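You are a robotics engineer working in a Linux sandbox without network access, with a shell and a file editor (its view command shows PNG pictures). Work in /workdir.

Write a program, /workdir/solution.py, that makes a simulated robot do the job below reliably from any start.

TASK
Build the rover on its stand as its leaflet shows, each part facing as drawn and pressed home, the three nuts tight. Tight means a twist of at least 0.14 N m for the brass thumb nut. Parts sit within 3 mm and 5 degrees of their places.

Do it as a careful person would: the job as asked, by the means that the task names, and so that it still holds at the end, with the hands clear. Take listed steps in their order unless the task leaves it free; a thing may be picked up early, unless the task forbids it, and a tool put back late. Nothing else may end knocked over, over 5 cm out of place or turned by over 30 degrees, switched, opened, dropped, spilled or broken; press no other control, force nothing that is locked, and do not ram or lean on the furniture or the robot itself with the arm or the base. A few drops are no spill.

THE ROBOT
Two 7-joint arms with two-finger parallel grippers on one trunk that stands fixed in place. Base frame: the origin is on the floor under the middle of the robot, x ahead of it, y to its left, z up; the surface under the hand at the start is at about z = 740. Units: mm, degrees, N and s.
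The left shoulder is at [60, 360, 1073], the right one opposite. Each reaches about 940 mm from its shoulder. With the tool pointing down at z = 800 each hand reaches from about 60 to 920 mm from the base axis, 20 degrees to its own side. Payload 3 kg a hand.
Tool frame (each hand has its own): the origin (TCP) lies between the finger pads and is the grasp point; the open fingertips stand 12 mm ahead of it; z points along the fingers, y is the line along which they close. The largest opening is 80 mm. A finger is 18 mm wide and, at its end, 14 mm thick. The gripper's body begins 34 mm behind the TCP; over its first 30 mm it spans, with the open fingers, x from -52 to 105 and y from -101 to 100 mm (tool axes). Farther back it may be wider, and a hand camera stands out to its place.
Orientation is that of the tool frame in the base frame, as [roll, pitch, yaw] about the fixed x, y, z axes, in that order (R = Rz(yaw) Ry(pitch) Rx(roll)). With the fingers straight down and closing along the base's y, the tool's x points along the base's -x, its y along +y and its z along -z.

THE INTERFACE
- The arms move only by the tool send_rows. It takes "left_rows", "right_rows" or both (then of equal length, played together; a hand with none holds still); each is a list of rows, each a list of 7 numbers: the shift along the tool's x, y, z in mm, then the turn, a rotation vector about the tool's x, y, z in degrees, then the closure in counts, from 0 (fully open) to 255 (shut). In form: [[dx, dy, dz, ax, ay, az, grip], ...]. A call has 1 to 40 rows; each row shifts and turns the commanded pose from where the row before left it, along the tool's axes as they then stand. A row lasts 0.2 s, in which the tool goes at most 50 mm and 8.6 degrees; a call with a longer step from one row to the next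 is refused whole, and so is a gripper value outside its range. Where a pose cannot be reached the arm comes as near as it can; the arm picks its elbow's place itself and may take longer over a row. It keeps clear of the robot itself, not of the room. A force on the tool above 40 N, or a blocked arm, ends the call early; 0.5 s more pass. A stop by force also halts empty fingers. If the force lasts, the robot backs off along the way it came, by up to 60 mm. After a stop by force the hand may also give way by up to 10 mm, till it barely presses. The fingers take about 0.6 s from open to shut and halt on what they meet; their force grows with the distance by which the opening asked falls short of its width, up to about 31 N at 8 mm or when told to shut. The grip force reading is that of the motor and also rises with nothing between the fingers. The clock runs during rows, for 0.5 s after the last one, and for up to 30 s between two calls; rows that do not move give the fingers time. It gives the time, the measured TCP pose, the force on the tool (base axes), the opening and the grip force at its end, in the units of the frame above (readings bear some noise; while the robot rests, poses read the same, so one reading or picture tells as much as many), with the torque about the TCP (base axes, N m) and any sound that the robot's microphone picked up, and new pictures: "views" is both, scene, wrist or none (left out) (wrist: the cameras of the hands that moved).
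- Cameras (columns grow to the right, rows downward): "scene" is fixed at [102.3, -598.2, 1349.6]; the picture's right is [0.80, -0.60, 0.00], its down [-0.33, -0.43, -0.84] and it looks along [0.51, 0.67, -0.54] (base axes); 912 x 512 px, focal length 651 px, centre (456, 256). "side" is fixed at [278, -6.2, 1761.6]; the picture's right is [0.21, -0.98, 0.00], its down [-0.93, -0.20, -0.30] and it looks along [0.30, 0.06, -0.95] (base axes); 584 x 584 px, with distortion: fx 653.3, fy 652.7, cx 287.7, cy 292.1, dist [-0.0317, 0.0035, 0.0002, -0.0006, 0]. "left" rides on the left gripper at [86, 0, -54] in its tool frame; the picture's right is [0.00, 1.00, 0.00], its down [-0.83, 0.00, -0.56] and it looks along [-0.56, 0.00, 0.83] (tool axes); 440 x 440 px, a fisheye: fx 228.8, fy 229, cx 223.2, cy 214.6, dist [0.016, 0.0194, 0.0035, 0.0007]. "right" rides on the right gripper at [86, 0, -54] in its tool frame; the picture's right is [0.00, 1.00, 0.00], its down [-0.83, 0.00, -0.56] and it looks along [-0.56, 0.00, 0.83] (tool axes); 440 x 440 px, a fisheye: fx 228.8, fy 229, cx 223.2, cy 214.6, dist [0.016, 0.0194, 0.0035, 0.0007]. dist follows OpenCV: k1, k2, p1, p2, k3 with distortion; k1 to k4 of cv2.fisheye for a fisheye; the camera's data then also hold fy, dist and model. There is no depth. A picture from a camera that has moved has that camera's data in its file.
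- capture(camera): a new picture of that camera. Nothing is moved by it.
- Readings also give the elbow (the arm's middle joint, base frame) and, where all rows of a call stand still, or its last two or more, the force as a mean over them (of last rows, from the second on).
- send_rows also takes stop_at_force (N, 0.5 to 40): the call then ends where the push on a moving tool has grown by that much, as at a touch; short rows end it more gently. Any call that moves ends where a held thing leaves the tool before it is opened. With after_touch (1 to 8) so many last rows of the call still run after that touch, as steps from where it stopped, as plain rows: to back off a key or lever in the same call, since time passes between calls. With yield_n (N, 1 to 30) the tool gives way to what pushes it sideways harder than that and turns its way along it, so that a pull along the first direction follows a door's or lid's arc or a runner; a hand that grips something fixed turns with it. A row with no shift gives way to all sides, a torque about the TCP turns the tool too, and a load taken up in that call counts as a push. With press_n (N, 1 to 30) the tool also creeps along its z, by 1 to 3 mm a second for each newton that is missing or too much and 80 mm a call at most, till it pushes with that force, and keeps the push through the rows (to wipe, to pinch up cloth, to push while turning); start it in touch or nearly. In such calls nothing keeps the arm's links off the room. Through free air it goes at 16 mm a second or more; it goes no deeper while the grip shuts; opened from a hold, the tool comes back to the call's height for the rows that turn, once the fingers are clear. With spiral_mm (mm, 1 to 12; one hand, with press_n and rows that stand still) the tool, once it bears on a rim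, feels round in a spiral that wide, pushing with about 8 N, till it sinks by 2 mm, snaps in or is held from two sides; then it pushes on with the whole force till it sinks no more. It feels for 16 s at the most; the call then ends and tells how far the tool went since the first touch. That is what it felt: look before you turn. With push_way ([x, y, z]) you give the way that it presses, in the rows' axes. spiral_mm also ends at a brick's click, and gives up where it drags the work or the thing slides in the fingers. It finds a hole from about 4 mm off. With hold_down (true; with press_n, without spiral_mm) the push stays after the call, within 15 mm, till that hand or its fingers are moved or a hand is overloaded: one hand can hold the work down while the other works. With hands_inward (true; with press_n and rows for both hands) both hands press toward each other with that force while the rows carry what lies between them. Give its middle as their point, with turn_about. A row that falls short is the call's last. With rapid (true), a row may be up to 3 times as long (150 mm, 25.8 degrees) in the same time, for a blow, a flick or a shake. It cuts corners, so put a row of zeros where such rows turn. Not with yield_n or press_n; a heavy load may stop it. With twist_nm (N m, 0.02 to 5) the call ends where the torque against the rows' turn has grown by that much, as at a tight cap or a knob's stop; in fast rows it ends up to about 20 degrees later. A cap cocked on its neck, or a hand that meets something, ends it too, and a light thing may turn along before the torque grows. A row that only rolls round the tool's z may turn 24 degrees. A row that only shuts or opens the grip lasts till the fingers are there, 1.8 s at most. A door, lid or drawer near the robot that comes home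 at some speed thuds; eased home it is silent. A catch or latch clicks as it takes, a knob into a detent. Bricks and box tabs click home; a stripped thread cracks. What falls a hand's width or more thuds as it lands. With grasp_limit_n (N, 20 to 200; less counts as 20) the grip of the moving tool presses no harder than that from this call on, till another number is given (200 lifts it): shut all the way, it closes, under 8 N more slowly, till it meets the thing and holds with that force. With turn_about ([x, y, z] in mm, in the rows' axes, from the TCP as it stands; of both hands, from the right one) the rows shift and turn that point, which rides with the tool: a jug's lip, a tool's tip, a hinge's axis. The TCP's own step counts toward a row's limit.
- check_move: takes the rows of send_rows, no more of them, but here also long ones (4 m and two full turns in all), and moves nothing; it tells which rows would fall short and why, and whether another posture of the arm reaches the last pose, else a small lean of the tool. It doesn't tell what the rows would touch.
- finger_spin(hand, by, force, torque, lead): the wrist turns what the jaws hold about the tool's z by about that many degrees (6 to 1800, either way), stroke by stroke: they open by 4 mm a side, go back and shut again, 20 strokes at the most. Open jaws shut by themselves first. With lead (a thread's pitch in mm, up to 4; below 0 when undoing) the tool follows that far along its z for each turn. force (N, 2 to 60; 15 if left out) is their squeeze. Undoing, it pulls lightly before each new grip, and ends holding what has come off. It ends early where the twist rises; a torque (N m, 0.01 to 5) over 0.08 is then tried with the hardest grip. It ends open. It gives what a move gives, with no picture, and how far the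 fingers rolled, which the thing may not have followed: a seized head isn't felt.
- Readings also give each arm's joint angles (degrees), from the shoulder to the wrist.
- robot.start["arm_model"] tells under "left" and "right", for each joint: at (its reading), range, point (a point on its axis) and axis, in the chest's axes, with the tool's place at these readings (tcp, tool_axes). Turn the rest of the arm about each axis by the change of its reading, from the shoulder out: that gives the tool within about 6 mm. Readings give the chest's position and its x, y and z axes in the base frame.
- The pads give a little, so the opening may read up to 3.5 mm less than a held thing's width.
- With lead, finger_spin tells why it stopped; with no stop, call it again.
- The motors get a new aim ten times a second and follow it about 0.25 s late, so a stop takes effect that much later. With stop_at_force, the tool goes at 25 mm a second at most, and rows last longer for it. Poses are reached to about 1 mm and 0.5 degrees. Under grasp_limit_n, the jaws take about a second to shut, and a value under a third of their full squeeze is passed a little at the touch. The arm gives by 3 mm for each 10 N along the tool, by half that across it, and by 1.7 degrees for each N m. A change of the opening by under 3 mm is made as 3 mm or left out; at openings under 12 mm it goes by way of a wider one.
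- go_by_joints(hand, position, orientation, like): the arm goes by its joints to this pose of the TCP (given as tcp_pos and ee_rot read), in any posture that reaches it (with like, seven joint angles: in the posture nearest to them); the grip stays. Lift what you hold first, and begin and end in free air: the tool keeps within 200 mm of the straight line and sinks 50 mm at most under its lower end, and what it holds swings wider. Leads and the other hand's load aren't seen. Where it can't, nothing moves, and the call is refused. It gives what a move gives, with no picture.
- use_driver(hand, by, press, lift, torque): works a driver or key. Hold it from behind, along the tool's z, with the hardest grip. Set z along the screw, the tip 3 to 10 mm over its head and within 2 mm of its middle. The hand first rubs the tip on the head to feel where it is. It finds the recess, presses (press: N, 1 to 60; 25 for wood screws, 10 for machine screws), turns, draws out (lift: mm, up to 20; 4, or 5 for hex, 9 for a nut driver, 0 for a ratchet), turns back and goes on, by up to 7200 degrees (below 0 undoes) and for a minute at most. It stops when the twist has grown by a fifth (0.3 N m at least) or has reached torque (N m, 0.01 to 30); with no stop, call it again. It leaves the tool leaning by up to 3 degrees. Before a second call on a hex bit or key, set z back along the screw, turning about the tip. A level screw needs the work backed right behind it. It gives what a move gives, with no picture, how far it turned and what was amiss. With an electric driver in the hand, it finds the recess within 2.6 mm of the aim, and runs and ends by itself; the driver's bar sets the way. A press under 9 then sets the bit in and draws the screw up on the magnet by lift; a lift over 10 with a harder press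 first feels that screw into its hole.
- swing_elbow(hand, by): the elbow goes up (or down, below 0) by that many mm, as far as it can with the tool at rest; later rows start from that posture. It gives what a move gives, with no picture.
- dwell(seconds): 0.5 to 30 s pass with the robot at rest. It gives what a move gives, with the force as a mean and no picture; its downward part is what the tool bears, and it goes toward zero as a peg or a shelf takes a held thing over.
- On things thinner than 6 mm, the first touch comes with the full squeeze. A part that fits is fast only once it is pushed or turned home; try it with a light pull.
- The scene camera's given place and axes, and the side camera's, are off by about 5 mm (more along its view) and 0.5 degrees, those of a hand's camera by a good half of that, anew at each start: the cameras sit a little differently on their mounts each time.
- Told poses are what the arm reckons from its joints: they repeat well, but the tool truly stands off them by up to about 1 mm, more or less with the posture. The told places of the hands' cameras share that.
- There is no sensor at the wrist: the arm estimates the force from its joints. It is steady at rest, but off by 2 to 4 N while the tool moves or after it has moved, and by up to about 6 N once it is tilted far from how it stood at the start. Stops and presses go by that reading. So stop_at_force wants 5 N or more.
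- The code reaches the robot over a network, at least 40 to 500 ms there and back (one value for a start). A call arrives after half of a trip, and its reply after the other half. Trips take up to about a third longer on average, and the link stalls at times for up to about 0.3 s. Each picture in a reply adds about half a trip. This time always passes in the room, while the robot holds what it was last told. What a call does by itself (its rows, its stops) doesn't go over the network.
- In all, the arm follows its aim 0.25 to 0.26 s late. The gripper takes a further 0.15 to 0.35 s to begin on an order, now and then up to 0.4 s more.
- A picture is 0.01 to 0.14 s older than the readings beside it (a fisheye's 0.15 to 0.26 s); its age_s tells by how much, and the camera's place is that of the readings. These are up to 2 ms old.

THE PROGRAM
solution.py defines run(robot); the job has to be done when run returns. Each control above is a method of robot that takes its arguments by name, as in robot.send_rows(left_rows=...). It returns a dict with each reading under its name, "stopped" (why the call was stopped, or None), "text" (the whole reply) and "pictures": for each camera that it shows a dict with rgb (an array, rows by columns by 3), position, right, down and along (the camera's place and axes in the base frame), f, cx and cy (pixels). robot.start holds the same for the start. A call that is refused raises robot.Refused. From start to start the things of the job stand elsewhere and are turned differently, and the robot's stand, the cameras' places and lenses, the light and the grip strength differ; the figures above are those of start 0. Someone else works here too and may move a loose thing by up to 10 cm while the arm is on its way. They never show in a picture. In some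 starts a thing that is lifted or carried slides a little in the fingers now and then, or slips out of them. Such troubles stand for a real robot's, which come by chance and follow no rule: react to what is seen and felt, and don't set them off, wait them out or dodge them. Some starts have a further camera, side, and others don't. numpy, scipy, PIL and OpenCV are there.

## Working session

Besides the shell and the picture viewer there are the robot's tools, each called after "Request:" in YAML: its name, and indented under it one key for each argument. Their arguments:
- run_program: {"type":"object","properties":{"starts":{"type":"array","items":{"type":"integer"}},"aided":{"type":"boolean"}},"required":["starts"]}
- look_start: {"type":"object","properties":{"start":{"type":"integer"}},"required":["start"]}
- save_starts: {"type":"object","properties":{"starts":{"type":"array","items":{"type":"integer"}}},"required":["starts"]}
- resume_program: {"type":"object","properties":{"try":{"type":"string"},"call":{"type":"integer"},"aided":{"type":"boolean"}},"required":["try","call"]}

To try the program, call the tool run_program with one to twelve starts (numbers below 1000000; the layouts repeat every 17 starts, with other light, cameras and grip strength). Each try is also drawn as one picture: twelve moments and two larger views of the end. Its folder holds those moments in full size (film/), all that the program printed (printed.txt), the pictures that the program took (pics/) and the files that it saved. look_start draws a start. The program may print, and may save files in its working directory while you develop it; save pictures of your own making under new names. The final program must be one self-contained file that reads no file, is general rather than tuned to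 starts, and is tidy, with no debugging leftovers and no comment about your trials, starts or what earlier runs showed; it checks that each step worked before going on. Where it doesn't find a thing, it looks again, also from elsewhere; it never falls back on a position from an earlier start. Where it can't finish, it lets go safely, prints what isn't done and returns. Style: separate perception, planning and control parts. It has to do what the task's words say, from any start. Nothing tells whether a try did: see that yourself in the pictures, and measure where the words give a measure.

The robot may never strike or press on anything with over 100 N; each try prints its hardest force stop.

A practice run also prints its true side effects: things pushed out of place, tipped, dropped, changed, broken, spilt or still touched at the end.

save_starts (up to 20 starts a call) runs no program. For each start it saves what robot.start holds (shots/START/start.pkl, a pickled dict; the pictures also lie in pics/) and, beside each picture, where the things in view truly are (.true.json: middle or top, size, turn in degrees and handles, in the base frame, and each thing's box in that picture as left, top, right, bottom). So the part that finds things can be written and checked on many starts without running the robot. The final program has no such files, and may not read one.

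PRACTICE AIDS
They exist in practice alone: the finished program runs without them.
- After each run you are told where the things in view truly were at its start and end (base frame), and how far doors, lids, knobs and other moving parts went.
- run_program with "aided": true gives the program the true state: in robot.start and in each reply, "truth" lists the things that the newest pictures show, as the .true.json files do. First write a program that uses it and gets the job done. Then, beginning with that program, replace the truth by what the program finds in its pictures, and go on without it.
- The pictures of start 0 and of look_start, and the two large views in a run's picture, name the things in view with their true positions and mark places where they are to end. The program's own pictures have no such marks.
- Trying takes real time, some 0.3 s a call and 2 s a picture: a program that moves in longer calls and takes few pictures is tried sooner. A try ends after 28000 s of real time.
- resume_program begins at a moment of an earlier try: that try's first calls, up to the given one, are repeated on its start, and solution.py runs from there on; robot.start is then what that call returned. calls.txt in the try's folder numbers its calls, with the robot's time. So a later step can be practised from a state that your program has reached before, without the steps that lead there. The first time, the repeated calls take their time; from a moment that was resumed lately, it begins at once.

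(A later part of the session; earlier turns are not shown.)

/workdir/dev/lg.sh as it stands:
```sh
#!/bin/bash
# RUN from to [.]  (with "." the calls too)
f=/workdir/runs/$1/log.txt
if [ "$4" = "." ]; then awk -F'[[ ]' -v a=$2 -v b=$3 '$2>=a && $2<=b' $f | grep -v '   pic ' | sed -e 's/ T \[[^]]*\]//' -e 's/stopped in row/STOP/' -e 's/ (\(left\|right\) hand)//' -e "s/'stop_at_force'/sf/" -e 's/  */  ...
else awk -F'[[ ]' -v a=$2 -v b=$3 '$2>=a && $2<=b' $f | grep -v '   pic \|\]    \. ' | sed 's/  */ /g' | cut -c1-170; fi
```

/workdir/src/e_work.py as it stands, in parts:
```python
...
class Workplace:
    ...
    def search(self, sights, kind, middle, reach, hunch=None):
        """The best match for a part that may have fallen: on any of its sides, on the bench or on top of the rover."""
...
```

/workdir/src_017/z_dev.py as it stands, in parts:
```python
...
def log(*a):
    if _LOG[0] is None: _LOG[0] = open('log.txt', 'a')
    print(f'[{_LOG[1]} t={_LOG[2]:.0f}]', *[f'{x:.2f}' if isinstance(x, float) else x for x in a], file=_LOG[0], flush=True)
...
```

```bash
cd /workdir; dev/lg.sh 017_start179 625 712 | cut -c1-150; dev/lg.sh 017_start179 711 790 . 170 | awk 'NR<=75'
```

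```text
[625 t=1131] take deck [825.3 315.7 740. ] left cost 2.6 tilt 0 rough False width 20.0 pick 0.1 open 36 place 0.2 [690. 54. 0. 5.] [ 665. 49. 0. -126.
[630 t=1138] confirm deck 0.89 [-0.2 0.8 -0.1]
[634 t=1144] confirm deck 0.69 [-0.9 -0.1 0.1]
[655 t=1182] search deck 0 0 5 0.97 [798.2 251.1 743.7] up [0.0, -0.0, 1.0]
[655 t=1182] discover deck 0.97 [798.2 251.1 743.7] up [0.0, -0.0, 1.0] yaw 45.16 fallen False
[655 t=1182] take deck [799.3 252.2 740.1] left cost 1.5 tilt 12 rough False width 20.0 pick 0.2 open 36 place 0.2 [ 644. 38. 16. -113.] [ 679. 44. 7.
[659 t=1197] confirm deck 0.81 [-0.2 -0.6 0.1]
[663 t=1203] confirm deck 0.68 [-0.8 0.4 0.1]
[669 t=1212] SETBACK the part slipped out of the fingers
[686 t=1244] search deck 0 0 5 0.75 [778.3 144.9 743.7] up [-0.0, 0.0, 1.0]
[686 t=1244] search deck 0 5 5 0.91 [776.8 143.5 750.9] up [-0.04, 0.1, 0.99]
[697 t=1272] hunch deck 0.67 [778.9 142.6 743.7]
[697 t=1272] search deck 0 0 5 0.69 [778.9 141.9 743.7] up [-0.0, 0.0, 1.0]
[697 t=1272] search deck 0 5 5 0.92 [777. 142.9 751.3] up [-0.04, 0.09, 0.99]
[697 t=1272] discover deck 0.69 [778.9 141.9 743.7] up [-0.0, 0.0, 1.0] yaw 13.79 fallen False
[697 t=1272] take deck [780.5 142.3 740.1] left cost 2.7 tilt -6 rough False width 20.0 pick 1.1 open 36 place 0.7 [652. 40. 5. 35.] [697. 55. 3. 26.]
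[700 t=1294] confirm deck 0.66 [ 3.4 1. -1.5]
[706 t=1304] confirm wheel 0.83 [2.2 1. 0.1]
[706 t=1304] confirm driver 0.97 [0.4 1.9 0.8]
[706 t=1304] SETBACK something is in the way of the hand
[706 t=1304] take deck [783.5 144.1 740.1] left cost 3.1 tilt -6 rough False width 20.0 pick 0.1 open 36 place 2.4 [662. 45. 7. -67.] [707. 62. 6. -70
[710 t=1310] confirm deck 0.69 [-4.2 -6.3 3. ]
[710 t=1310] SETBACK the part has moved
[710 t=1310] take deck [780.7 137. 740.1] left cost 3.1 tilt -6 rough False width 20.0 pick 0.1 open 36 place 2.4 [661. 44. 7. -63.] [707. 62. 6. -70.
[711 t=1313] . l n=1 [776.5 137.8 821.9] yaw=106 err=1.1/0.4 w=36.0 F [2. 0.2 0.6] q [ 3 54 19 77 -13 48 -53] 
[712 t=1314] . l n=1 [776.4 137.4 822. ] yaw=105 err=0.8/0.4 w=36.0 F [2. 0.4 0.5] q [ 3 54 19 77 -13 48 -53] 
[713 t=1315] . l n=1 [776.4 137.4 822. ] yaw=105 err=0.8/0.4 w=36.0 F [1.9 0.3 0.4] q [ 3 54 19 77 -13 48 -53] 
[714 t=1315] confirm deck 0.69 [ 0.6 0.4 -0.5]
[715 t=1317] . l n=3 [777. 137.3 804.1] yaw=105 err=0.5/0.4 w=36.0 F [ 1.5 -0.3 -0.5] q [ 3 56 18 76 -13 47 -54] 
[716 t=1320] . l n=9 {sf: 7} [777.5 137.4 764.4] yaw=105 err=1.9/0.4 w=36.0 F [0.3 1. 3.6] q [ 4 61 18 73 -14 45 -54] 
[717 t=1321] . l n=1 [777.5 137.4 764.4] yaw=105 err=1.9/0.4 w=36.0 F [0.5 0.7 3.5] q [ 4 61 18 73 -14 45 -54] 
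[718 t=1321] confirm deck 0.55 [ 0.6 -2.7 -0.2]
[719 t=1323] . l n=2 [778.3 138.4 764.6] yaw=105 err=2.5/0.5 w=19.6 F [1.4 1. 3.9] q [ 4 61 18 73 -13 45 -54] 
[720 t=1324] . l n=1 [778.3 138.3 764.6] yaw=105 err=2.5/0.5 w=19.6 F [1. 1.2 4. ] q [ 4 61 18 73 -13 45 -54] 
[722 t=1326] . l n=3 [777.2 138.3 797.1] yaw=105 err=1.0/0.4 w=19.6 F [ 1.2 -1.5 -1.1] q [ 3 57 18 76 -13 47 -54] 
[723 t=1328] . l n=3 [776.8 138.4 871.4] yaw=105 err=1.6/0.4 w=19.6 F [ 1.9 -2. -1. ] q [ 2 50 20 77 -12 52 -54] 
[724 t=1330] . l n=3 [791.9 33.8 872.5] yaw=90 err=1.2/0.4 w=19.6 F [ 1.9 -0.4 -0.8] q [ 13 64 21 50 -15 66 -62] 
[725 t=1330] . l n=1 [791.8 32.5 847. ] yaw=90 err=0.5/0.3 w=19.6 F [ 2.2 -0.4 0.1] q [ 13 67 21 49 -15 64 -63] 
[726 t=1332] . l n=1 [791.7 32.7 846.5] yaw=90 err=0.3/0.3 w=19.6 F [ 1.6 -0.4 -1.2] q [ 13 67 21 49 -15 64 -63] 
[727 t=1332] slide [0. 0. 0.] score 0.5962613 width 19.60 19.60
[728 t=1335] . l n=3 {sf: 7} [791.7 32.7 835.4] yaw=90 err=0.4/0.3 w=19.6 F [ 1.2 -0.2 -0.2] q [ 13 68 21 49 -15 63 -63] 
[729 t=1336] . l n=2 [791.7 32.8 835.4] yaw=90 err=0.4/0.3 w=19.6 F [ 1.3 -0.1 -0.4] q [ 13 68 21 49 -15 63 -63] 
[730 t=1337] . l n=2 [791.7 32.8 836.3] yaw=90 err=0.8/0.4 w=19.6 F [ 1.6 -0.3 -0.8] q [ 13 68 20 49 -15 63 -62] 
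[731 t=1339] . l n=2 [792.9 32.8 834.8] yaw=90 err=1.2/0.4 w=19.6 F [ 1.3 0.2 -0.1] q [ 14 68 20 47 -15 64 -63] 
[732 t=1341] . l n=6 {sf: 7} [792.7 32.5 829.1] yaw=90 err=8.7/0.4 w=19.6 F [ 1.9 -1.8 0.7] q [ 13 69 20 47 -15 64 -63] STOP 5: touch
[733 t=1342] . l n=3 {sf: 7} [792.5 32.9 829.2] yaw=90 err=8.8/0.4 w=19.6 F [ 1.3 -1.4 0.8] q [ 13 69 20 48 -15 63 -62] STOP 3: touch
[733 t=1342] felt deck 6.62
[734 t=1360] . l n=3 {'press_n': 8, 'spiral_mm': 3.5} [788. 35. 823.9] yaw=87 err=7.3/4.6 w=19.2 F [4.1 4.2 7.3] q [ 12 65 19 57 -17 57 -64] 
[734 t=1360] spiral deck 1.44 lateral [-2.8 2.6 1.5] False
[735 t=1362] . l n=2 [787.7 35.1 823.9] yaw=87 err=0.3/0.1 w=24.4 F [1.2 0.2 0.1] q [ 13 65 19 57 -17 57 -64] 
[736 t=1364] . l n=5 [785.4 33.1 878.5] yaw=87 err=6.0/0.4 w=24.4 F [ 1.5 0.6 -1.9] q [ 12 59 20 59 -16 60 -64] 
[737 t=1365] . l n=1 [785.5 33. 878.3] yaw=87 err=0.2/0.0 w=24.4 F [ 1.3 0.7 -1.8] q [ 12 59 20 59 -16 60 -64] 
[738 t=1365] seat deck 0.58 [-1.7 3.2 -1.4] rover [-0.3 -1.4 0.2 -0. 0. -0. ]
[739 t=1368] . l n=9 [797.7 30.6 910. ] yaw=156 err=0.8/0.4 w=24.4 F [ 1.7 -0.9 -0.5] q [20 55 7 61 -7 56 3] 
[740 t=1370] . l n=1 [797.7 30.7 910. ] yaw=156 err=0.9/0.3 w=24.4 F [ 1.9 -0.5 0. ] q [20 55 7 61 -7 56 3] 
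[741 t=1370] . l n=1 [797.7 30.7 910. ] yaw=156 err=0.9/0.3 w=24.4 F [ 1.6 -0.8 -0.4] q [20 55 7 61 -7 56 3] 
[742 t=1370] seat deck 0.55 [ 0.5 3.8 -1.1] rover [-0.4 -1. 0. -0. 0. -0. ]
[743 t=1374] . l n=8 [771. -3.3 902. ] yaw=98 err=0.5/0.3 w=24.4 F [ 1.1 0.3 -0.6] q [ 24 53 9 65 -26 55 -40] 
[744 t=1375] . l n=1 [771. -3.4 901.8] yaw=98 err=0.3/0.3 w=24.4 F [ 1.1 0.4 -1. ] q [ 24 53 9 65 -26 55 -40] 
[745 t=1376] . l n=1 [771. -3.5 901.9] yaw=98 err=0.4/0.3 w=24.4 F [ 1. 0.5 -1. ] q [ 24 53 9 65 -26 55 -40] 
[746 t=1376] seat deck 0.57 [-0.8 4.3 -2. ] rover [-0.3 -1. 0.1 -0. 0. -0. ]
[747 t=1382] . l n=15 [804.7 72.4 901.4] yaw=-146 err=0.3/0.6 w=24.4 F [1.1 0.2 1. ] q [15 53 5 66 13 53 46] 
[748 t=1382] . l n=1 [804.7 72.7 901.1] yaw=-146 err=0.6/0.2 w=24.4 F [0.9 0.7 1.3] q [15 53 5 66 13 53 45] 
[749 t=1384] . l n=1 [804.7 72.7 901.2] yaw=-146 err=0.5/0.2 w=24.4 F [0.6 0.5 1.5] q [15 53 5 66 13 53 45] 
[750 t=1384] seat deck 0.47 [-0.5 3.4 -1.1] rover [-0.6 -0.6 0. -0. 0. 0.1]
[750 t=1384] SETBACK the part isn't seen in its place
[751 t=1388] . l n=9 [777.5 24.4 901.9] yaw=146 err=0.8/0.4 w=24.4 F [ 1.1 -1.2 -1.2] q [ 20 52 8 67 -10 53 -4] 
[752 t=1389] . l n=1 [777.7 24.5 901.8] yaw=146 err=0.7/0.3 w=24.4 F [ 1.5 -0.6 -0.1] q [ 20 52 8 67 -10 53 -4] 
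[753 t=1390] . l n=1 [777.7 24.5 901.8] yaw=146 err=0.7/0.3 w=24.4 F [ 1.4 -0.8 -0.2] q [ 20 52 8 67 -10 53 -4] 
[755 t=1393] . l n=9 [757.7 -4.5 895.2] yaw=76 err=0.6/0.6 w=24.4 F [ 1.3 0. -0.3] q [ 21 55 14 61 -25 62 -64] 
[756 t=1394] . l n=1 [757.6 -4.5 894.9] yaw=76 err=0.3/0.6 w=24.4 F [ 1. -0.2 -0.8] q [ 21 55 14 62 -25 62 -64] 
[758 t=1399] . l n=18 [789.8 66.5 895.4] yaw=-145 err=0.9/0.3 w=24.4 F [ 2. -0.5 0. ] q [19 52 2 67 10 55 50] 
[759 t=1400] . l n=1 [790. 66.5 895.8] yaw=-145 err=0.5/0.3 w=24.4 F [ 1.1 0.3 -0.8] q [19 52 2 67 10 55 50] 
[760 t=1401] . l n=1 [790. 66.5 895.8] yaw=-145 err=0.5/0.3 w=24.4 F [ 0.8 0.1 -0.8] q [19 52 2 67 10 55 50] 
[761 t=1401] rover shift [-0.6 -0.1 0.2 -2.7 0.2 0.8]
[761 t=1401] reseat deck 1.22
[762 t=1406] . l n=5 [789.6 33.7 859.5] yaw=-179 err=0.7/0.3 w=36.4 F [ 1.1 0.1 -0.3] q [24 55 1 69 -4 44 28] 
[763 t=1407] . l n=1 [789.6 33.5 859.7] yaw=-179 err=0.5/0.4 w=36.4 F [ 1. 0.1 -0.1] q [24 55 1 69 -4 44 28] 
[764 t=1410] . l n=10 {sf: 7} [790.2 33.9 830.6] yaw=-179 err=10.6/0.3 w=36.4 F [ 0.8 -0.5 0.9] q [24 58 0 68 -4 42 28] STOP 10: touch
[765 t=1411] . l n=3 {sf: 7} [790.4 33.5 830.6] yaw=-179 err=10.7/0.4 w=36.4 F [ 0.5 -0.2 0.8] q [24 58 0 68 -4 42 28] STOP 3: touch
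[766 t=1413] . l n=5 [789.6 34.2 889.6] yaw=-179 err=1.3/0.4 w=36.4 F [ 1.7 -1.2 -1.4] q [24 52 0 70 -4 47 28] 
[767 t=1414] . l n=3 [783.4 37.2 900.3] yaw=166 err=1.4/0.4 w=36.4 F [ 2.2 -1.1 -0.2] q [20 52 6 66 -3 54 11] 
[768 t=1415] . l n=1 [783.8 37.6 900.6] yaw=166 err=0.8/0.4 w=36.4 F [ 2.1 -1.1 0. ] q [20 52 6 66 -3 54 11] 
[769 t=1416] . l n=1 [783.8 37.6 900.6] yaw=166 err=0.8/0.4 w=36.4 F [ 2.3 -1.3 0.3] q [20 52 6 66 -3 54 11] 
[771 t=1420] . l n=9 [760.3 -0.8 895.8] yaw=97 err=1.0/0.2 w=36.4 F [ 1.3 -2.7 -0.7] q [ 22 53 11 65 -22 58 -44] 
[772 t=1421] . l n=1 [760.3 -0.7 895.9] yaw=97 err=0.8/0.2 w=36.4 F [ 1.9 -1.7 -1. ] q [ 22 53 11 65 -22 58 -44] 
[773 t=1422] . l n=1 [760.3 -0.7 895.8] yaw=97 err=0.9/0.2 w=36.4 F [ 1.7 -1.8 -0.9] q [ 22 53 11 65 -22 58 -44] 
[775 t=1427] . l n=18 [790.9 71.2 894.1] yaw=-124 err=0.9/0.5 w=36.4 F [ 1.3 -0.9 -0.6] q [21 54 -2 62 13 61 69] 
[776 t=1428] . l n=1 [790.9 71.7 894. ] yaw=-124 err=0.8/0.4 w=36.4 F [ 0.8 -1.1 -0.3] q [21 54 -2 62 13 61 69] 
[777 t=1429] . l n=1 [790.9 71.7 893.9] yaw=-124 err=0.9/0.4 w=36.4 F [ 0.7 -1.1 -0.3] q [21 54 -2 62 13 61 69] 
[778 t=1429] rover shift [-0.2 -0.1 0.8 -3.5 -0.8 0.8]
[778 t=1429] reseat deck 1.22
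[779 t=1434] . l n=8 [788.6 34.2 859.4] yaw=-179 err=1.6/0.3 w=36.4 F [ 0.1 -1.4 -1.1] q [24 54 0 71 -4 42 28] 
[780 t=1435] . l n=1 [788.7 34.2 859.9] yaw=-179 err=1.1/0.2 w=36.4 F [ 0.7 -1.5 -0.4] q [24 54 0 71 -4 42 28] 
[781 t=1438] . l n=11 {sf: 7} [789.1 33.9 830.4] yaw=-179 err=9.8/0.3 w=36.4 F [ 1.3 -0.5 -0.2] q [24 57 0 70 -4 40 28] STOP 11: touch
[782 t=1440] . l n=3 {sf: 7} [789.4 33.8 830.3] yaw=-179 err=9.7/0.3 w=36.4 F [ 1.4 -0.6 -0.1] q [24 57 0 70 -4 41 28] STOP 3: touch
[783 t=1442] . l n=5 [788.5 34.8 888.7] yaw=-179 err=1.9/0.2 w=36.4 F [ 1. -0.3 -1.9] q [24 51 0 71 -4 45 28] 
[784 t=1444] . l n=4 [780.9 31.7 900.6] yaw=157 err=1.4/0.4 w=36.4 F [ 2.1 -1.3 -0.6] q [20 52 6 67 -6 53 4] 
[785 t=1444] . l n=1 [781. 31.5 900.9] yaw=157 err=1.1/0.5 w=36.4 F [ 1.9 -0.8 -0.6] q [20 52 6 67 -6 53 4] 
```

```bash
cd /workdir; dev/lg.sh 017_start179 785 830 | cut -c1-150; dev/lg.sh 017_start179 40 350 | grep -v "stock\|mount" | cut -c1-165
```

```text
[797 t=1461] rover shift [-0.6 -0.3 -1.4 -3.1 1.2 0.7]
[797 t=1461] reseat deck 1.22
[813 t=1489] rover shift [-0.5 -0.2 1.3 -2.5 -0.6 0.6]
[813 t=1489] reseat deck 1.22
[820 t=1502] seat deck 0.57 [1. 2.7 0.9] rover [-0.7 -0.5 -0. 0. 0.1 0.1]
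[824 t=1506] seat deck 0.60 [-0.3 2.3 -1.2] rover [-0.4 -0.7 0. -0. 0. 0. ]
[824 t=1506] DONE deck True
[824 t=1506] ===== rear nut
[824 t=1506] take nut [607.2 162.5 740. ] left cost 3.3 tilt -24 rough False width 21.6 pick 0.3 open 38 place 0.9 [ 595. 62. 5. -172.] [689. 34. 17. 
[828 t=1516] confirm nut 0.05 [-9.4 5.9 0. ]
[828 t=1516] SETBACK the part isn't where it was
[46 t=75] chassis [779.9 31. 770. -0. -0. 0.1] stand [779.5 31. 770. 0. -0. 0.2] [array([-1.5, 1.7, 3.9, 0.3, 0.1, -0.2]), array([-1.7, -1.7, -2.6, -0. , 0.1, 0.2])]
[46 t=75] ===== front battery
[50 t=113] take battery [632.8 282.5 740. ] left cost 3.6 tilt 0 rough False width 14.0 pick 1.2 open 30 place 1.4 [502. 25. 0. -95.] [692. 63. 3. -66.]
[54 t=120] confirm battery 1.02 [ 1.3 -0.8 -0.2]
[58 t=125] confirm battery 0.89 [ 0.2 -0.5 -0.1]
[64 t=135] SETBACK the part slipped out of the fingers
[75 t=152] search battery 0 0 1 1.00 [704.3 127.3 747. ] up [0.0, 0.0, 1.0]
[75 t=152] discover battery 1.00 [704.3 127.3 747. ] up [0.0, 0.0, 1.0] yaw -4.39 fallen False
[75 t=152] take battery [584.2 249.7 740. ] left cost 4.9 tilt 0 rough False width 14.0 pick 2.5 open 30 place 1.4 [461. 20. 0. -73.] [692. 63. 3. -66.]
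[79 t=161] confirm battery 1.02 [ 1.2 -0.8 -0.3]
[83 t=167] confirm battery 0.89 [ 0.1 -0.6 0.1]
[92 t=178] slide [0. 0. 0.] score 0.6657688 width 12.40 12.40
[99 t=190] felt front battery 4.16
[102 t=194] pressed front battery -0.04 True
[106 t=199] seat front battery 1.00 [-0.4 -0. 0.5] rover [ 0.2 -0.3 0.1 -0. -0. 0.1]
[106 t=199] DONE front battery True
[106 t=199] ===== rear battery
[106 t=199] take battery [704.2 126.7 740. ] left cost 7.7 tilt 6 rough False width 14.0 pick 4.5 open 78 place 2.1 [639. 46. 8. -68.] [691. 54. 10. -58.]
[110 t=206] confirm battery 0.97 [ 0.4 -1. -0.2]
[114 t=212] confirm battery 0.88 [-0.1 -0.7 0.3]
[117 t=222] SETBACK the fingers didn't close on the part
[130 t=241] search battery 0 0 1 1.00 [719.9 125.6 747. ] up [0.0, -0.0, 1.0]
[130 t=241] discover battery 1.00 [719.9 125.6 747. ] up [0.0, -0.0, 1.0] yaw -3.64 fallen False
[130 t=241] take battery [719.9 125.1 740. ] left cost 6.9 tilt 0 rough True width 19.3 pick 2.7 open 53 place 0.1 [631. 42. 0. -89.] [546. 30. 0. 52.]
[134 t=254] confirm battery 0.92 [ 0.3 -0.5 -0.4]
[138 t=259] confirm battery 0.85 [ 0.2 -0.4 0.6]
[163 t=304] search battery 0 0 1 0.99 [645.9 124. 747. ] up [0.0, 0.0, 1.0]
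[163 t=304] discover battery 0.99 [645.9 124. 747. ] up [0.0, 0.0, 1.0] yaw 121.70 fallen False
[163 t=304] take battery [646.4 124.3 740. ] left cost 1.8 tilt -6 rough False width 14.0 pick 0.2 open 30 place 1.1 [544. 26. 11. 63.] [692. 54. 7. -70.]
[166 t=308] confirm battery 0.96 [ 0.3 0.3 -0. ]
[172 t=317] confirm bumper 1.01 [2.5 2. 1.4]
[172 t=317] confirm blue motor 0.95 [ 0.1 -0.4 -0.7]
[172 t=317] confirm nut 1.07 [-0. -0.6 0. ]
[172 t=317] SETBACK something is in the way of the hand
[172 t=317] take battery [646. 124.4 740. ] left cost 4.3 tilt 0 rough False width 14.0 pick 2.3 open 64 place 1.9 [541. 29. 0. 53.] [701. 59. 0. -65.]
[176 t=324] confirm battery 0.93 [-0.3 -0.1 0. ]
[180 t=330] confirm battery 0.82 [-0.2 -0.9 0. ]
[183 t=340] SETBACK the fingers didn't close on the part
[194 t=357] search battery 0 0 1 0.99 [641.7 130.1 747. ] up [0.0, 0.0, 1.0]
[194 t=357] discover battery 0.99 [641.7 130.1 747. ] up [0.0, 0.0, 1.0] yaw 123.48 fallen False
[194 t=357] take battery [642.2 130.4 740. ] left cost 5.3 tilt 0 rough False width 14.0 pick 3.1 open 78 place 1.2 [530. 28. 0. 54.] [681. 48. 3. -62.]
[198 t=370] confirm battery 0.93 [-0.7 -0.3 1.1]
[202 t=375] confirm battery 0.83 [ 0.2 -0.3 -0.4]
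[205 t=386] SETBACK the fingers didn't close on the part
[217 t=403] search battery 0 0 1 0.95 [633.9 141.4 747. ] up [0.0, 0.0, 1.0]
[217 t=403] discover battery 0.95 [633.9 141.4 747. ] up [0.0, 0.0, 1.0] yaw 127.88 fallen False
[217 t=403] take battery [634.4 141.7 740. ] left cost 3.6 tilt 12 rough False width 14.0 pick 0.3 open 30 place 0.1 [523. 23. 28. -97.] [587. 48. 6. 16.]
[221 t=416] confirm battery 1.04 [-1. 0.2 1.2]
[227 t=425] confirm wheel 1.03 [-0.3 0.4 -0.5]
[227 t=425] confirm nut 0.00 [ 1.8 8.3 -0. ]
[227 t=425] SETBACK something is in the way of the hand
[238 t=444] search nut 0 0 7 1.04 [616.9 150.1 749. ] up [0.0, -0.0, 1.0]
[238 t=444] discover nut 1.04 [616.9 150.1 749. ] up [0.0, -0.0, 1.0] yaw 2.09 fallen False
[238 t=444] take battery [634.8 140.8 740. ] left cost 6.5 tilt 0 rough False width 14.0 pick 4.6 open 78 place 1.9 [516. 26. 0. 59.] [701. 59. 0. -65.]
[242 t=453] confirm battery 0.95 [ 0.2 -0.5 -0.1]
[246 t=459] confirm battery 0.85 [ 0.1 -0.5 0.3]
[249 t=470] SETBACK the fingers didn't close on the part
[261 t=487] search battery 0 0 1 0.99 [624.3 154.1 747. ] up [0.0, 0.0, 1.0]
[261 t=487] discover battery 0.99 [624.3 154.1 747. ] up [0.0, 0.0, 1.0] yaw 131.88 fallen False
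[261 t=487] take battery [624.8 154.5 740. ] left cost 5.9 tilt -12 rough False width 14.0 pick 3.7 open 64 place 0.9 [527. 24. 27. 86.] [685. 51. 14. -76.]
[265 t=498] confirm battery 0.88 [ 0.5 -0.1 -0.2]
[271 t=507] confirm bumper 1.06 [ 0.6 -1.6 0.2]
[271 t=507] confirm blue motor 0.95 [-0.1 0.3 0. ]
[271 t=507] confirm wheel 0.86 [-1.1 -1.5 0.3]
[271 t=507] confirm nut 0.35 [-4.9 5.2 -0. ]
[271 t=507] SETBACK something is in the way of the hand
[282 t=525] search nut 0 0 7 1.07 [607.2 162.5 749. ] up [-0.0, -0.0, 1.0]
[282 t=525] discover nut 1.07 [607.2 162.5 749. ] up [-0.0, -0.0, 1.0] yaw 7.29 fallen False
[282 t=525] take battery [624.5 154.9 740. ] left cost 6.2 tilt 0 rough False width 14.0 pick 4.2 open 78 place 1.9 [504. 25. 0. 61.] [701. 59. 0. -65.]
[286 t=533] confirm battery 0.95 [-0.5 -0.2 -0.1]
[290 t=539] confirm battery 0.86 [-0.2 -0.5 -0. ]
[293 t=549] SETBACK the fingers didn't close on the part
[303 t=565] search battery 0 0 1 1.00 [614.5 163.9 747. ] up [-0.0, 0.0, 1.0]
[303 t=565] discover battery 1.00 [614.5 163.9 747. ] up [-0.0, 0.0, 1.0] yaw 134.89 fallen False
[308 t=586] take battery [614.9 164.3 740. ] right cost 4.9 tilt 0 rough False width 14.0 pick 3.1 open 48 place 0.1 [ 684. 52. 0. -181.] [640. 43. 0. -51.]
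[313 t=596] confirm battery 0.96 [ 0. -0.7 -0.7]
[317 t=602] confirm battery 0.85 [ 0.6 0.5 -1.3]
[320 t=612] SETBACK the fingers didn't close on the part
[335 t=641] search battery 0 0 1 1.01 [615. 163.5 747. ] up [0.0, 0.0, 1.0]
[335 t=641] discover battery 1.01 [615. 163.5 747. ] up [0.0, 0.0, 1.0] yaw 136.89 fallen False
[335 t=641] take battery [615.4 163.9 740. ] left cost 5.1 tilt 0 rough True width 27.0 pick 0.2 open 43 place 0.1 [513. 26. 0. 36.] [544. 30. 0. -94.]
[339 t=656] confirm battery 0.93 [-0.2 -0.4 -0.5]
[343 t=662] confirm battery 0.75 [ 0.2 -0.2 0. ]
```

```bash
cd /workdir; dev/lg.sh 017_start179 111 117 . 150;  dev/lg.sh 017_start179 165 171 . 150; dev/lg.sh 017_start179 179 182 . 150;  dev/lg.sh 017_start179 222 226 . 150; python3 dev/vw.py 017_start179 114,166,180,221,265,317 m70
```

```text
[111 t=208] . l n=3 [730.7 122.9 800. ] yaw=86 err=0.9/0.2 w=78.4 F [ 1.4 0.1 -0.2] q [ 16 50 5 84 -13 49 -66] 
[112 t=211] . l n=9 {sf: 7} [730.8 123.2 758.2] yaw=86 err=1.1/0.2 w=78.4 F [ 0.2 -1. 1. ] q [ 17 55 5 82 -13 46 -66] 
[113 t=212] . l n=1 [730.7 123.3 757.9] yaw=86 err=1.1/0.3 w=78.4 F [ 0.3 -1.2 0.9] q [ 17 55 5 82 -13 46 -66] 
[114 t=212] confirm battery 0.88 [-0.1 -0.7 0.3]
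[115 t=219] . l n=2 [730.8 123.3 758.4] yaw=86 err=1.2/0.2 w=33.6 F [ 0.4 -0.4 2.4] q [ 17 55 5 82 -13 46 -66] 
[116 t=220] . l n=2 [730.6 123.3 757.9] yaw=86 err=1.1/0.3 w=77.6 F [ 0.2 -0.2 1.1] q [ 17 55 5 82 -13 46 -66] 
[117 t=222] . l n=5 [730.4 123.2 817.7] yaw=86 err=1.3/0.3 w=77.6 F [ 1.4 -0.8 -0.8] q [ 16 48 6 84 -13 50 -66] 
[117 t=222] SETBACK the fingers didn't close on the part
[165 t=308] . l n=1 [645.1 123.8 817.5] yaw=-148 err=1.0/0.0 w=30.4 F [ 2.2 -1.1 -0.6] q [ 40 36 -18 111 10 32 49] 
[166 t=308] confirm battery 0.96 [ 0.3 0.3 -0. ]
[167 t=310] . l n=3 [645.6 123.9 799.2] yaw=-148 err=0.7/0.0 w=30.4 F [ 1.5 -1.8 1.4] q [ 40 38 -17 111 11 30 49] 
[168 t=313] . l n=9 {sf: 7} [644.9 124.1 769.2] yaw=-148 err=12.5/0.1 w=30.4 F [0.5 1.3 0.2] q [ 39 42 -16 110 12 27 48] STOP 8: touch
[169 t=314] . l n=3 {sf: 7} [644.9 123.9 769.3] yaw=-148 err=12.7/0.1 w=30.4 F [1. 0.5 0.8] q [ 39 42 -16 110 12 27 48] STOP 2: touch
[170 t=316] . l n=5 [644.5 123.9 829.1] yaw=-148 err=0.5/0.1 w=30.4 F [ 1.7 -0.6 -0.1] q [ 41 34 -18 112 9 32 50] 
[171 t=317] . l n=1 [644.6 124. 828.9] yaw=-148 err=0.5/0.1 w=30.4 F [ 1.8 -0.5 -0.2] q [ 41 34 -18 112 10 32 50] 
[179 t=330] . l n=1 [637.5 139. 755.2] yaw=-148 err=0.5/0.2 w=63.6 F [1.4 0.8 1.4] q [ 33 42 -12 109 16 30 42] 
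[180 t=330] confirm battery 0.82 [-0.2 -0.9 0. ]
[181 t=337] . l n=2 [637.6 138.9 755.8] yaw=-148 err=0.5/0.2 w=33.6 F [1.9 0.7 2.2] q [ 33 42 -12 109 16 30 42] 
[182 t=339] . l n=2 [637.5 138.8 754.8] yaw=-148 err=0.8/0.2 w=64.4 F [ 1.8 0.5 -0.1] q [ 33 42 -12 109 16 30 42] 
[222 t=419] . l n=3 [632.8 139.6 799.3] yaw=39 err=0.4/0.2 w=30.0 F [ 1. 0.4 -0.2] q [ 15 34 7 115 -31 28 -94] 
[223 t=421] . l n=9 {sf: 7} [633.3 139.8 769.7] yaw=39 err=12.1/0.2 w=30.0 F [ 0. -1.2 0.7] q [ 16 38 6 113 -33 26 -92] STOP 8: touch
[224 t=422] . l n=3 {sf: 7} [633.6 139.7 769.7] yaw=39 err=12.2/0.2 w=30.0 F [ 0.3 -1.1 0.2] q [ 16 38 6 113 -33 26 -92] STOP 2: touch
[225 t=424] . l n=5 [633.2 139.4 829.5] yaw=39 err=0.6/0.1 w=30.0 F [ 2.6 -0.5 0. ] q [ 13 31 9 116 -30 31 -95] 
[226 t=425] . l n=1 [633.3 139.4 829.4] yaw=39 err=0.5/0.1 w=30.0 F [ 2.5 -0.6 0.1] q [ 13 31 9 116 -30 31 -95] 
```

View /workdir/pics/m.png

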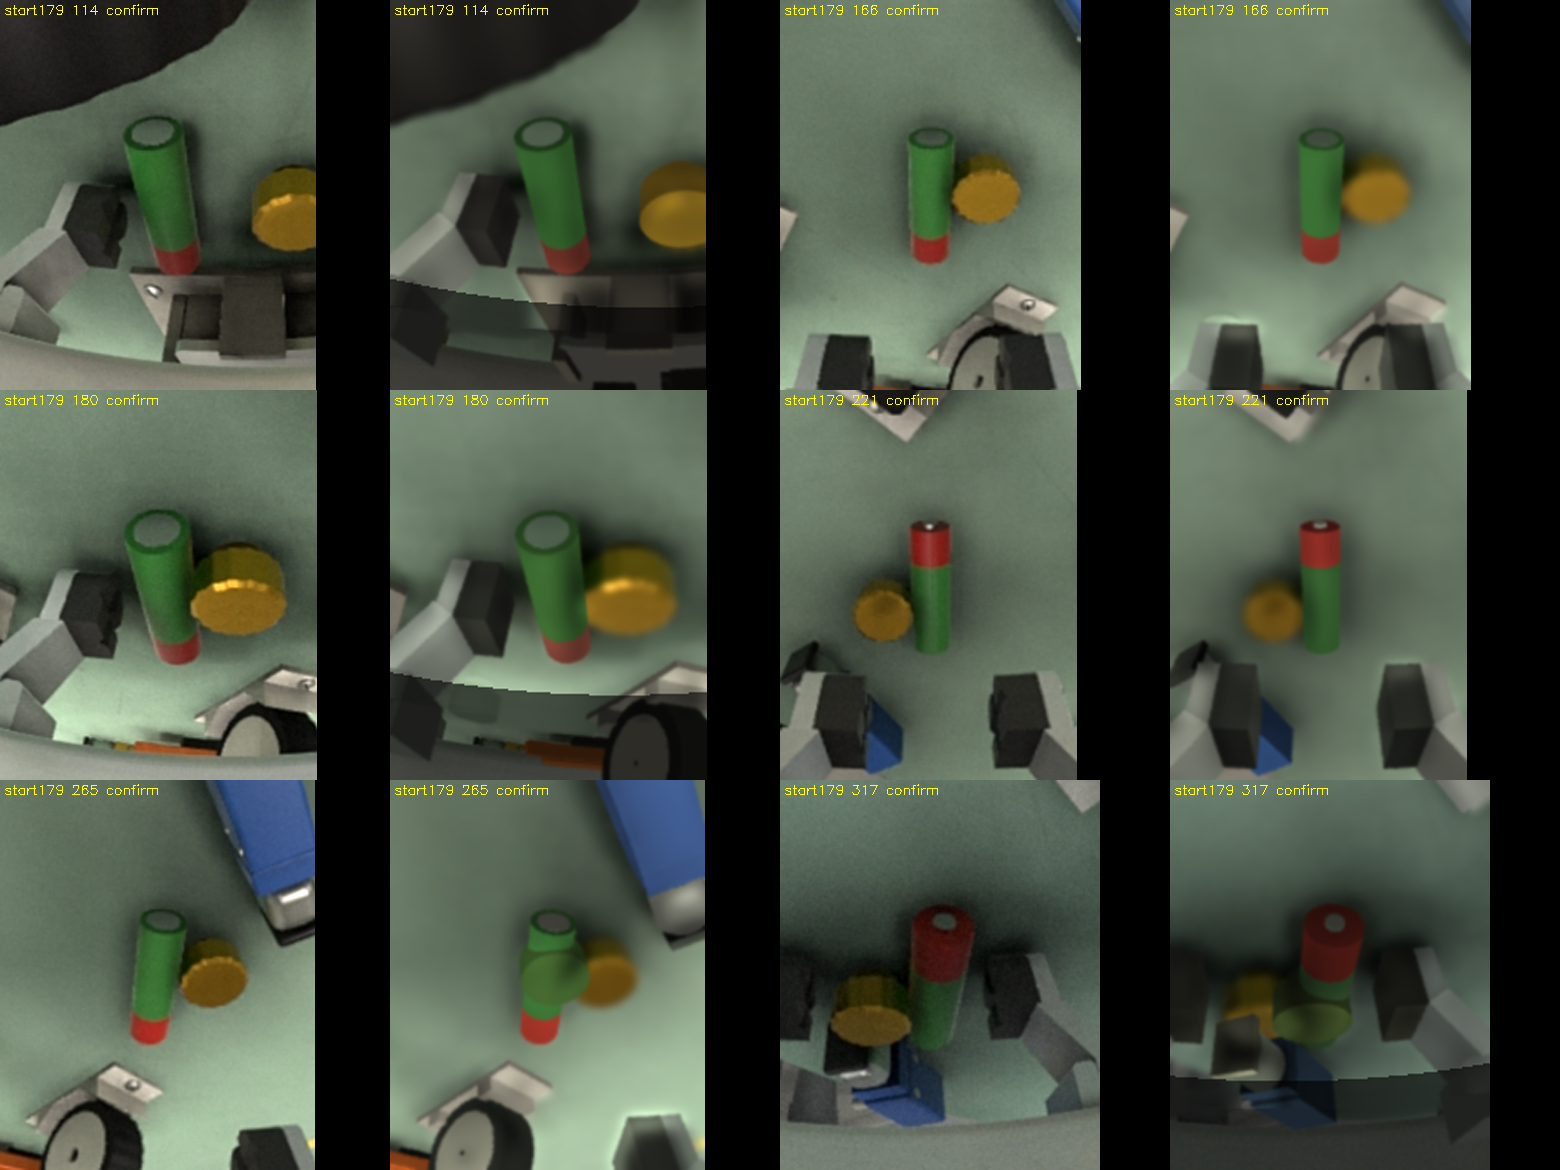

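```bash
cd /workdir; cat > /tmp/st.py <<'E'
import re,glob,numpy as np
S={}
for f in sorted(glob.glob('runs/01[2467]_*/log.txt')):
    last={}
    for l in open(f):
        m=re.search(r'seat (.*?) ([\d.]+) \[(.*?)\] rover',l)
        if m: last.setdefault(m[1],[]).append((float(m[2]),np.linalg.norm(np.array(m[3].split(),float))))
        m=re.search(r'DONE (.*) True',l)
        if m and m[1] in last: S.setdefault(m[1].split()[-1],[]).append((*last[m[1]][-1],len(last[m[1]]),f[5:17]))
for k,v in S.items():
    a=np.array([x[:3] for x in v]); print(k,len(a),'score',np.percentile(a[:,0],[0,2,5,20,50]).round(2),'err',np.percentile(a[:,1],[50,90,98,100]).round(1),'looks',a[:,2].mean().round(2),[x[3][4:] for x in sorted(v)[:2]])
E
python3 /tmp/st.py; for s in 168 172 176; do grep -h "TILTED\|rover shift\|reseat" runs/017_start$s/log.txt | sed 's/ t=[0-9]*//; s/  */ /g' | tr '\n' ';' | cut -c1-1500; echo; done; grep -h "rover shift" runs/017_start1{67,69,70,71,73,74,82,89}/log.txt | sed 's/.*shift//' | tr '\n' ' '
```

```text
battery 96 score [0.9  0.91 0.93 0.95 0.98] err [0.5 0.9 1.  1.1] looks 1.0 ['start171', 'start166']
bumper 47 score [0.77 0.87 0.92 0.95 0.99] err [0.7 1.2 1.4 1.4] looks 1.0 ['start176', 'start168']
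motor 94 score [0.78 0.78 0.8  0.83 0.88] err [1.  1.3 1.6 1.8] looks 1.0 ['start167', 'start158']
sleeve 140 score [0.58 0.59 0.6  0.68 0.76] err [0.9 1.5 1.7 2.2] looks 1.02 ['start120', 'start145']
deck 44 score [0.58 0.6  0.62 0.69 0.91] err [0.7 1.1 1.5 2.6] looks 1.11 ['start173', 'start179']
nut 130 score [0.86 0.91 0.93 0.96 1.  ] err [1.  1.8 2.1 2.6] looks 2.0 ['start121', 'start148']
sensor 42 score [0.77 0.78 0.78 0.81 0.83] err [1.9 2.5 2.7 2.9] looks 1.05 ['start159', 'start173']
module 82 score [0.84 0.85 0.86 0.88 0.92] err [0.9 1.5 1.9 1.9] looks 1.01 ['start130', 'start161']
wheel 82 score [0.62 0.74 0.8  0.85 0.89] err [1.2 2.  3.  5.5] looks 1.04 ['start155', 'start148']
[244] TILTED bumper 2.08;[256] rover shift [-1.1 -0.9 2.8 -0.1 2. 0.1];[256] reseat bumper 0.08;[275] rover shift [-0.2 -0.8 0.2 -0.2 -0.2 0.2];[321] TILTED yellow motor 3.63;[338] rover shift [-0.1 2. 2.8 3.1 0.1 0.1];[338] reseat yellow motor 1.34;[368] rover shift [ 0.1 -1.1 -1.1 -0.5 0. -0.1];[959] TILTED sensor 3.61;[974] rover shift [-1.5 -0.1 2.4 0.1 1.5 0. ];[1101] rover shift [-2.9 0.1 2.9 -0.1 1.6 0. ];[1101] reseat driver module 0.56;[1124] rover shift [ 1.2 -0.1 -1.1 -0.4 -0.6 -0. ];[1203] rover shift [-0. -1.2 0.4 -0.8 -0.4 -0.1];[1248] TILTED right wheel 3.20;[1259] rover shift [ 0.9 -2.7 3. -4.5 -0.3 0.3];[1259] reseat right wheel 1.48;[1278] rover shift [ 0.7 -0.6 0.4 -0.5 -0.3 0.4];

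[203] TILTED rear battery 3.85;[215] rover shift [-0.6 -0.8 1.3 -0.2 0.4 0.1];[453] TILTED blue motor 3.18;[464] rover shift [ 0.2 -3.4 3.5 -4.1 0.5 0.1];[464] reseat blue motor 1.70;[483] rover shift [-0.6 -0. 1. 0.2 0.6 0.4];[1273] TILTED radio module 2.61;[1283] rover shift [-0.1 -0.8 1.9 -0.6 -0.4 0. ];[1327] TILTED left wheel 2.95;[1341] rover shift [ 0. 2.8 5.4 4.4 -0.3 -0.4];[1341] reseat left wheel 3.55;[1363] rover shift [ 0.2 0.2 1.8 0.2 -0.3 -0.5];[1414] rover shift [ 0.1 -0.6 1.6 -0.6 -0.4 0.4];

[152] TILTED bumper 2.30;[164] rover shift [-2.2 -0.5 2.8 -0.1 1.9 -0.1];[164] reseat bumper 0.08;[183] rover shift [-0.2 -0.2 0.2 -0.1 -0.2 -0.1];[222] TILTED yellow motor 3.86;[238] rover shift [ 0.5 2.8 3.5 3.2 0.2 -0.4];[238] reseat yellow motor 1.34;[262] rover shift [ 0.5 -0.3 -0.8 -0.7 -0. -0.4];[1020] TILTED sensor 3.74;[1036] rover shift [-2.5 -0.4 3.9 -0.1 1.9 0.1];[1036] reseat sensor 0.56;[1065] rover shift [ 1. -0.3 -0. -0. -0.2 0.2];[1214] rover shift [ 0.1 -0.6 0.9 -0.8 -0. -0.4];[1253] TILTED right wheel 3.64;[1266] rover shift [-0. -2.7 4.4 -4.8 0. -0.5];[1266] reseat right wheel 1.48;[1284] rover shift [-0.2 0.1 1.5 -0.6 0.1 0.1];

 [ 0.5 -0.3  1.3 -0.6 -0.3 -0.5]  [ 0.5  0.3  1.6 -0.4 -0.4  0.4]  [ 0.1 -0.7  0.8 -0.5 -0.2 -0.3]  [ 0.4  0.5  1.9 -0.5 -0.3  0.5]  [ 1.  -0.1  1.8 -0.5  0.1 -0.5]  [ 0.2  0.   3.5 -0.3  0.2  0.5]  [ 0.4 -0.2  0.7 -0.1 -0.5 -0.7]  [-0.4 -0.1  1.8 -0.  -0.4  0.3]  [ 0.6 -0.5  0.4 -0.3 -0.1 -0.3]  [ 0.4 -0.   1.5  0.  -0.1  0.4]  [-0.4 -1.   1.8 -0.4 -0.4 -0.6]  [ 0.  -0.1  1.3 -0.1 -0.3  0.4]  [ 0.2 -0.4  1.6 -0.3 -0.4 -0.2]  [-0.   0.4  0.9 -0.4 -0.3  0.3]  [-0.2 -0.2  1.4  0.1 -0.1 -0.2]  [ 0.4  0.1  0.4 -0.3 -0.1  0.4] 
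```

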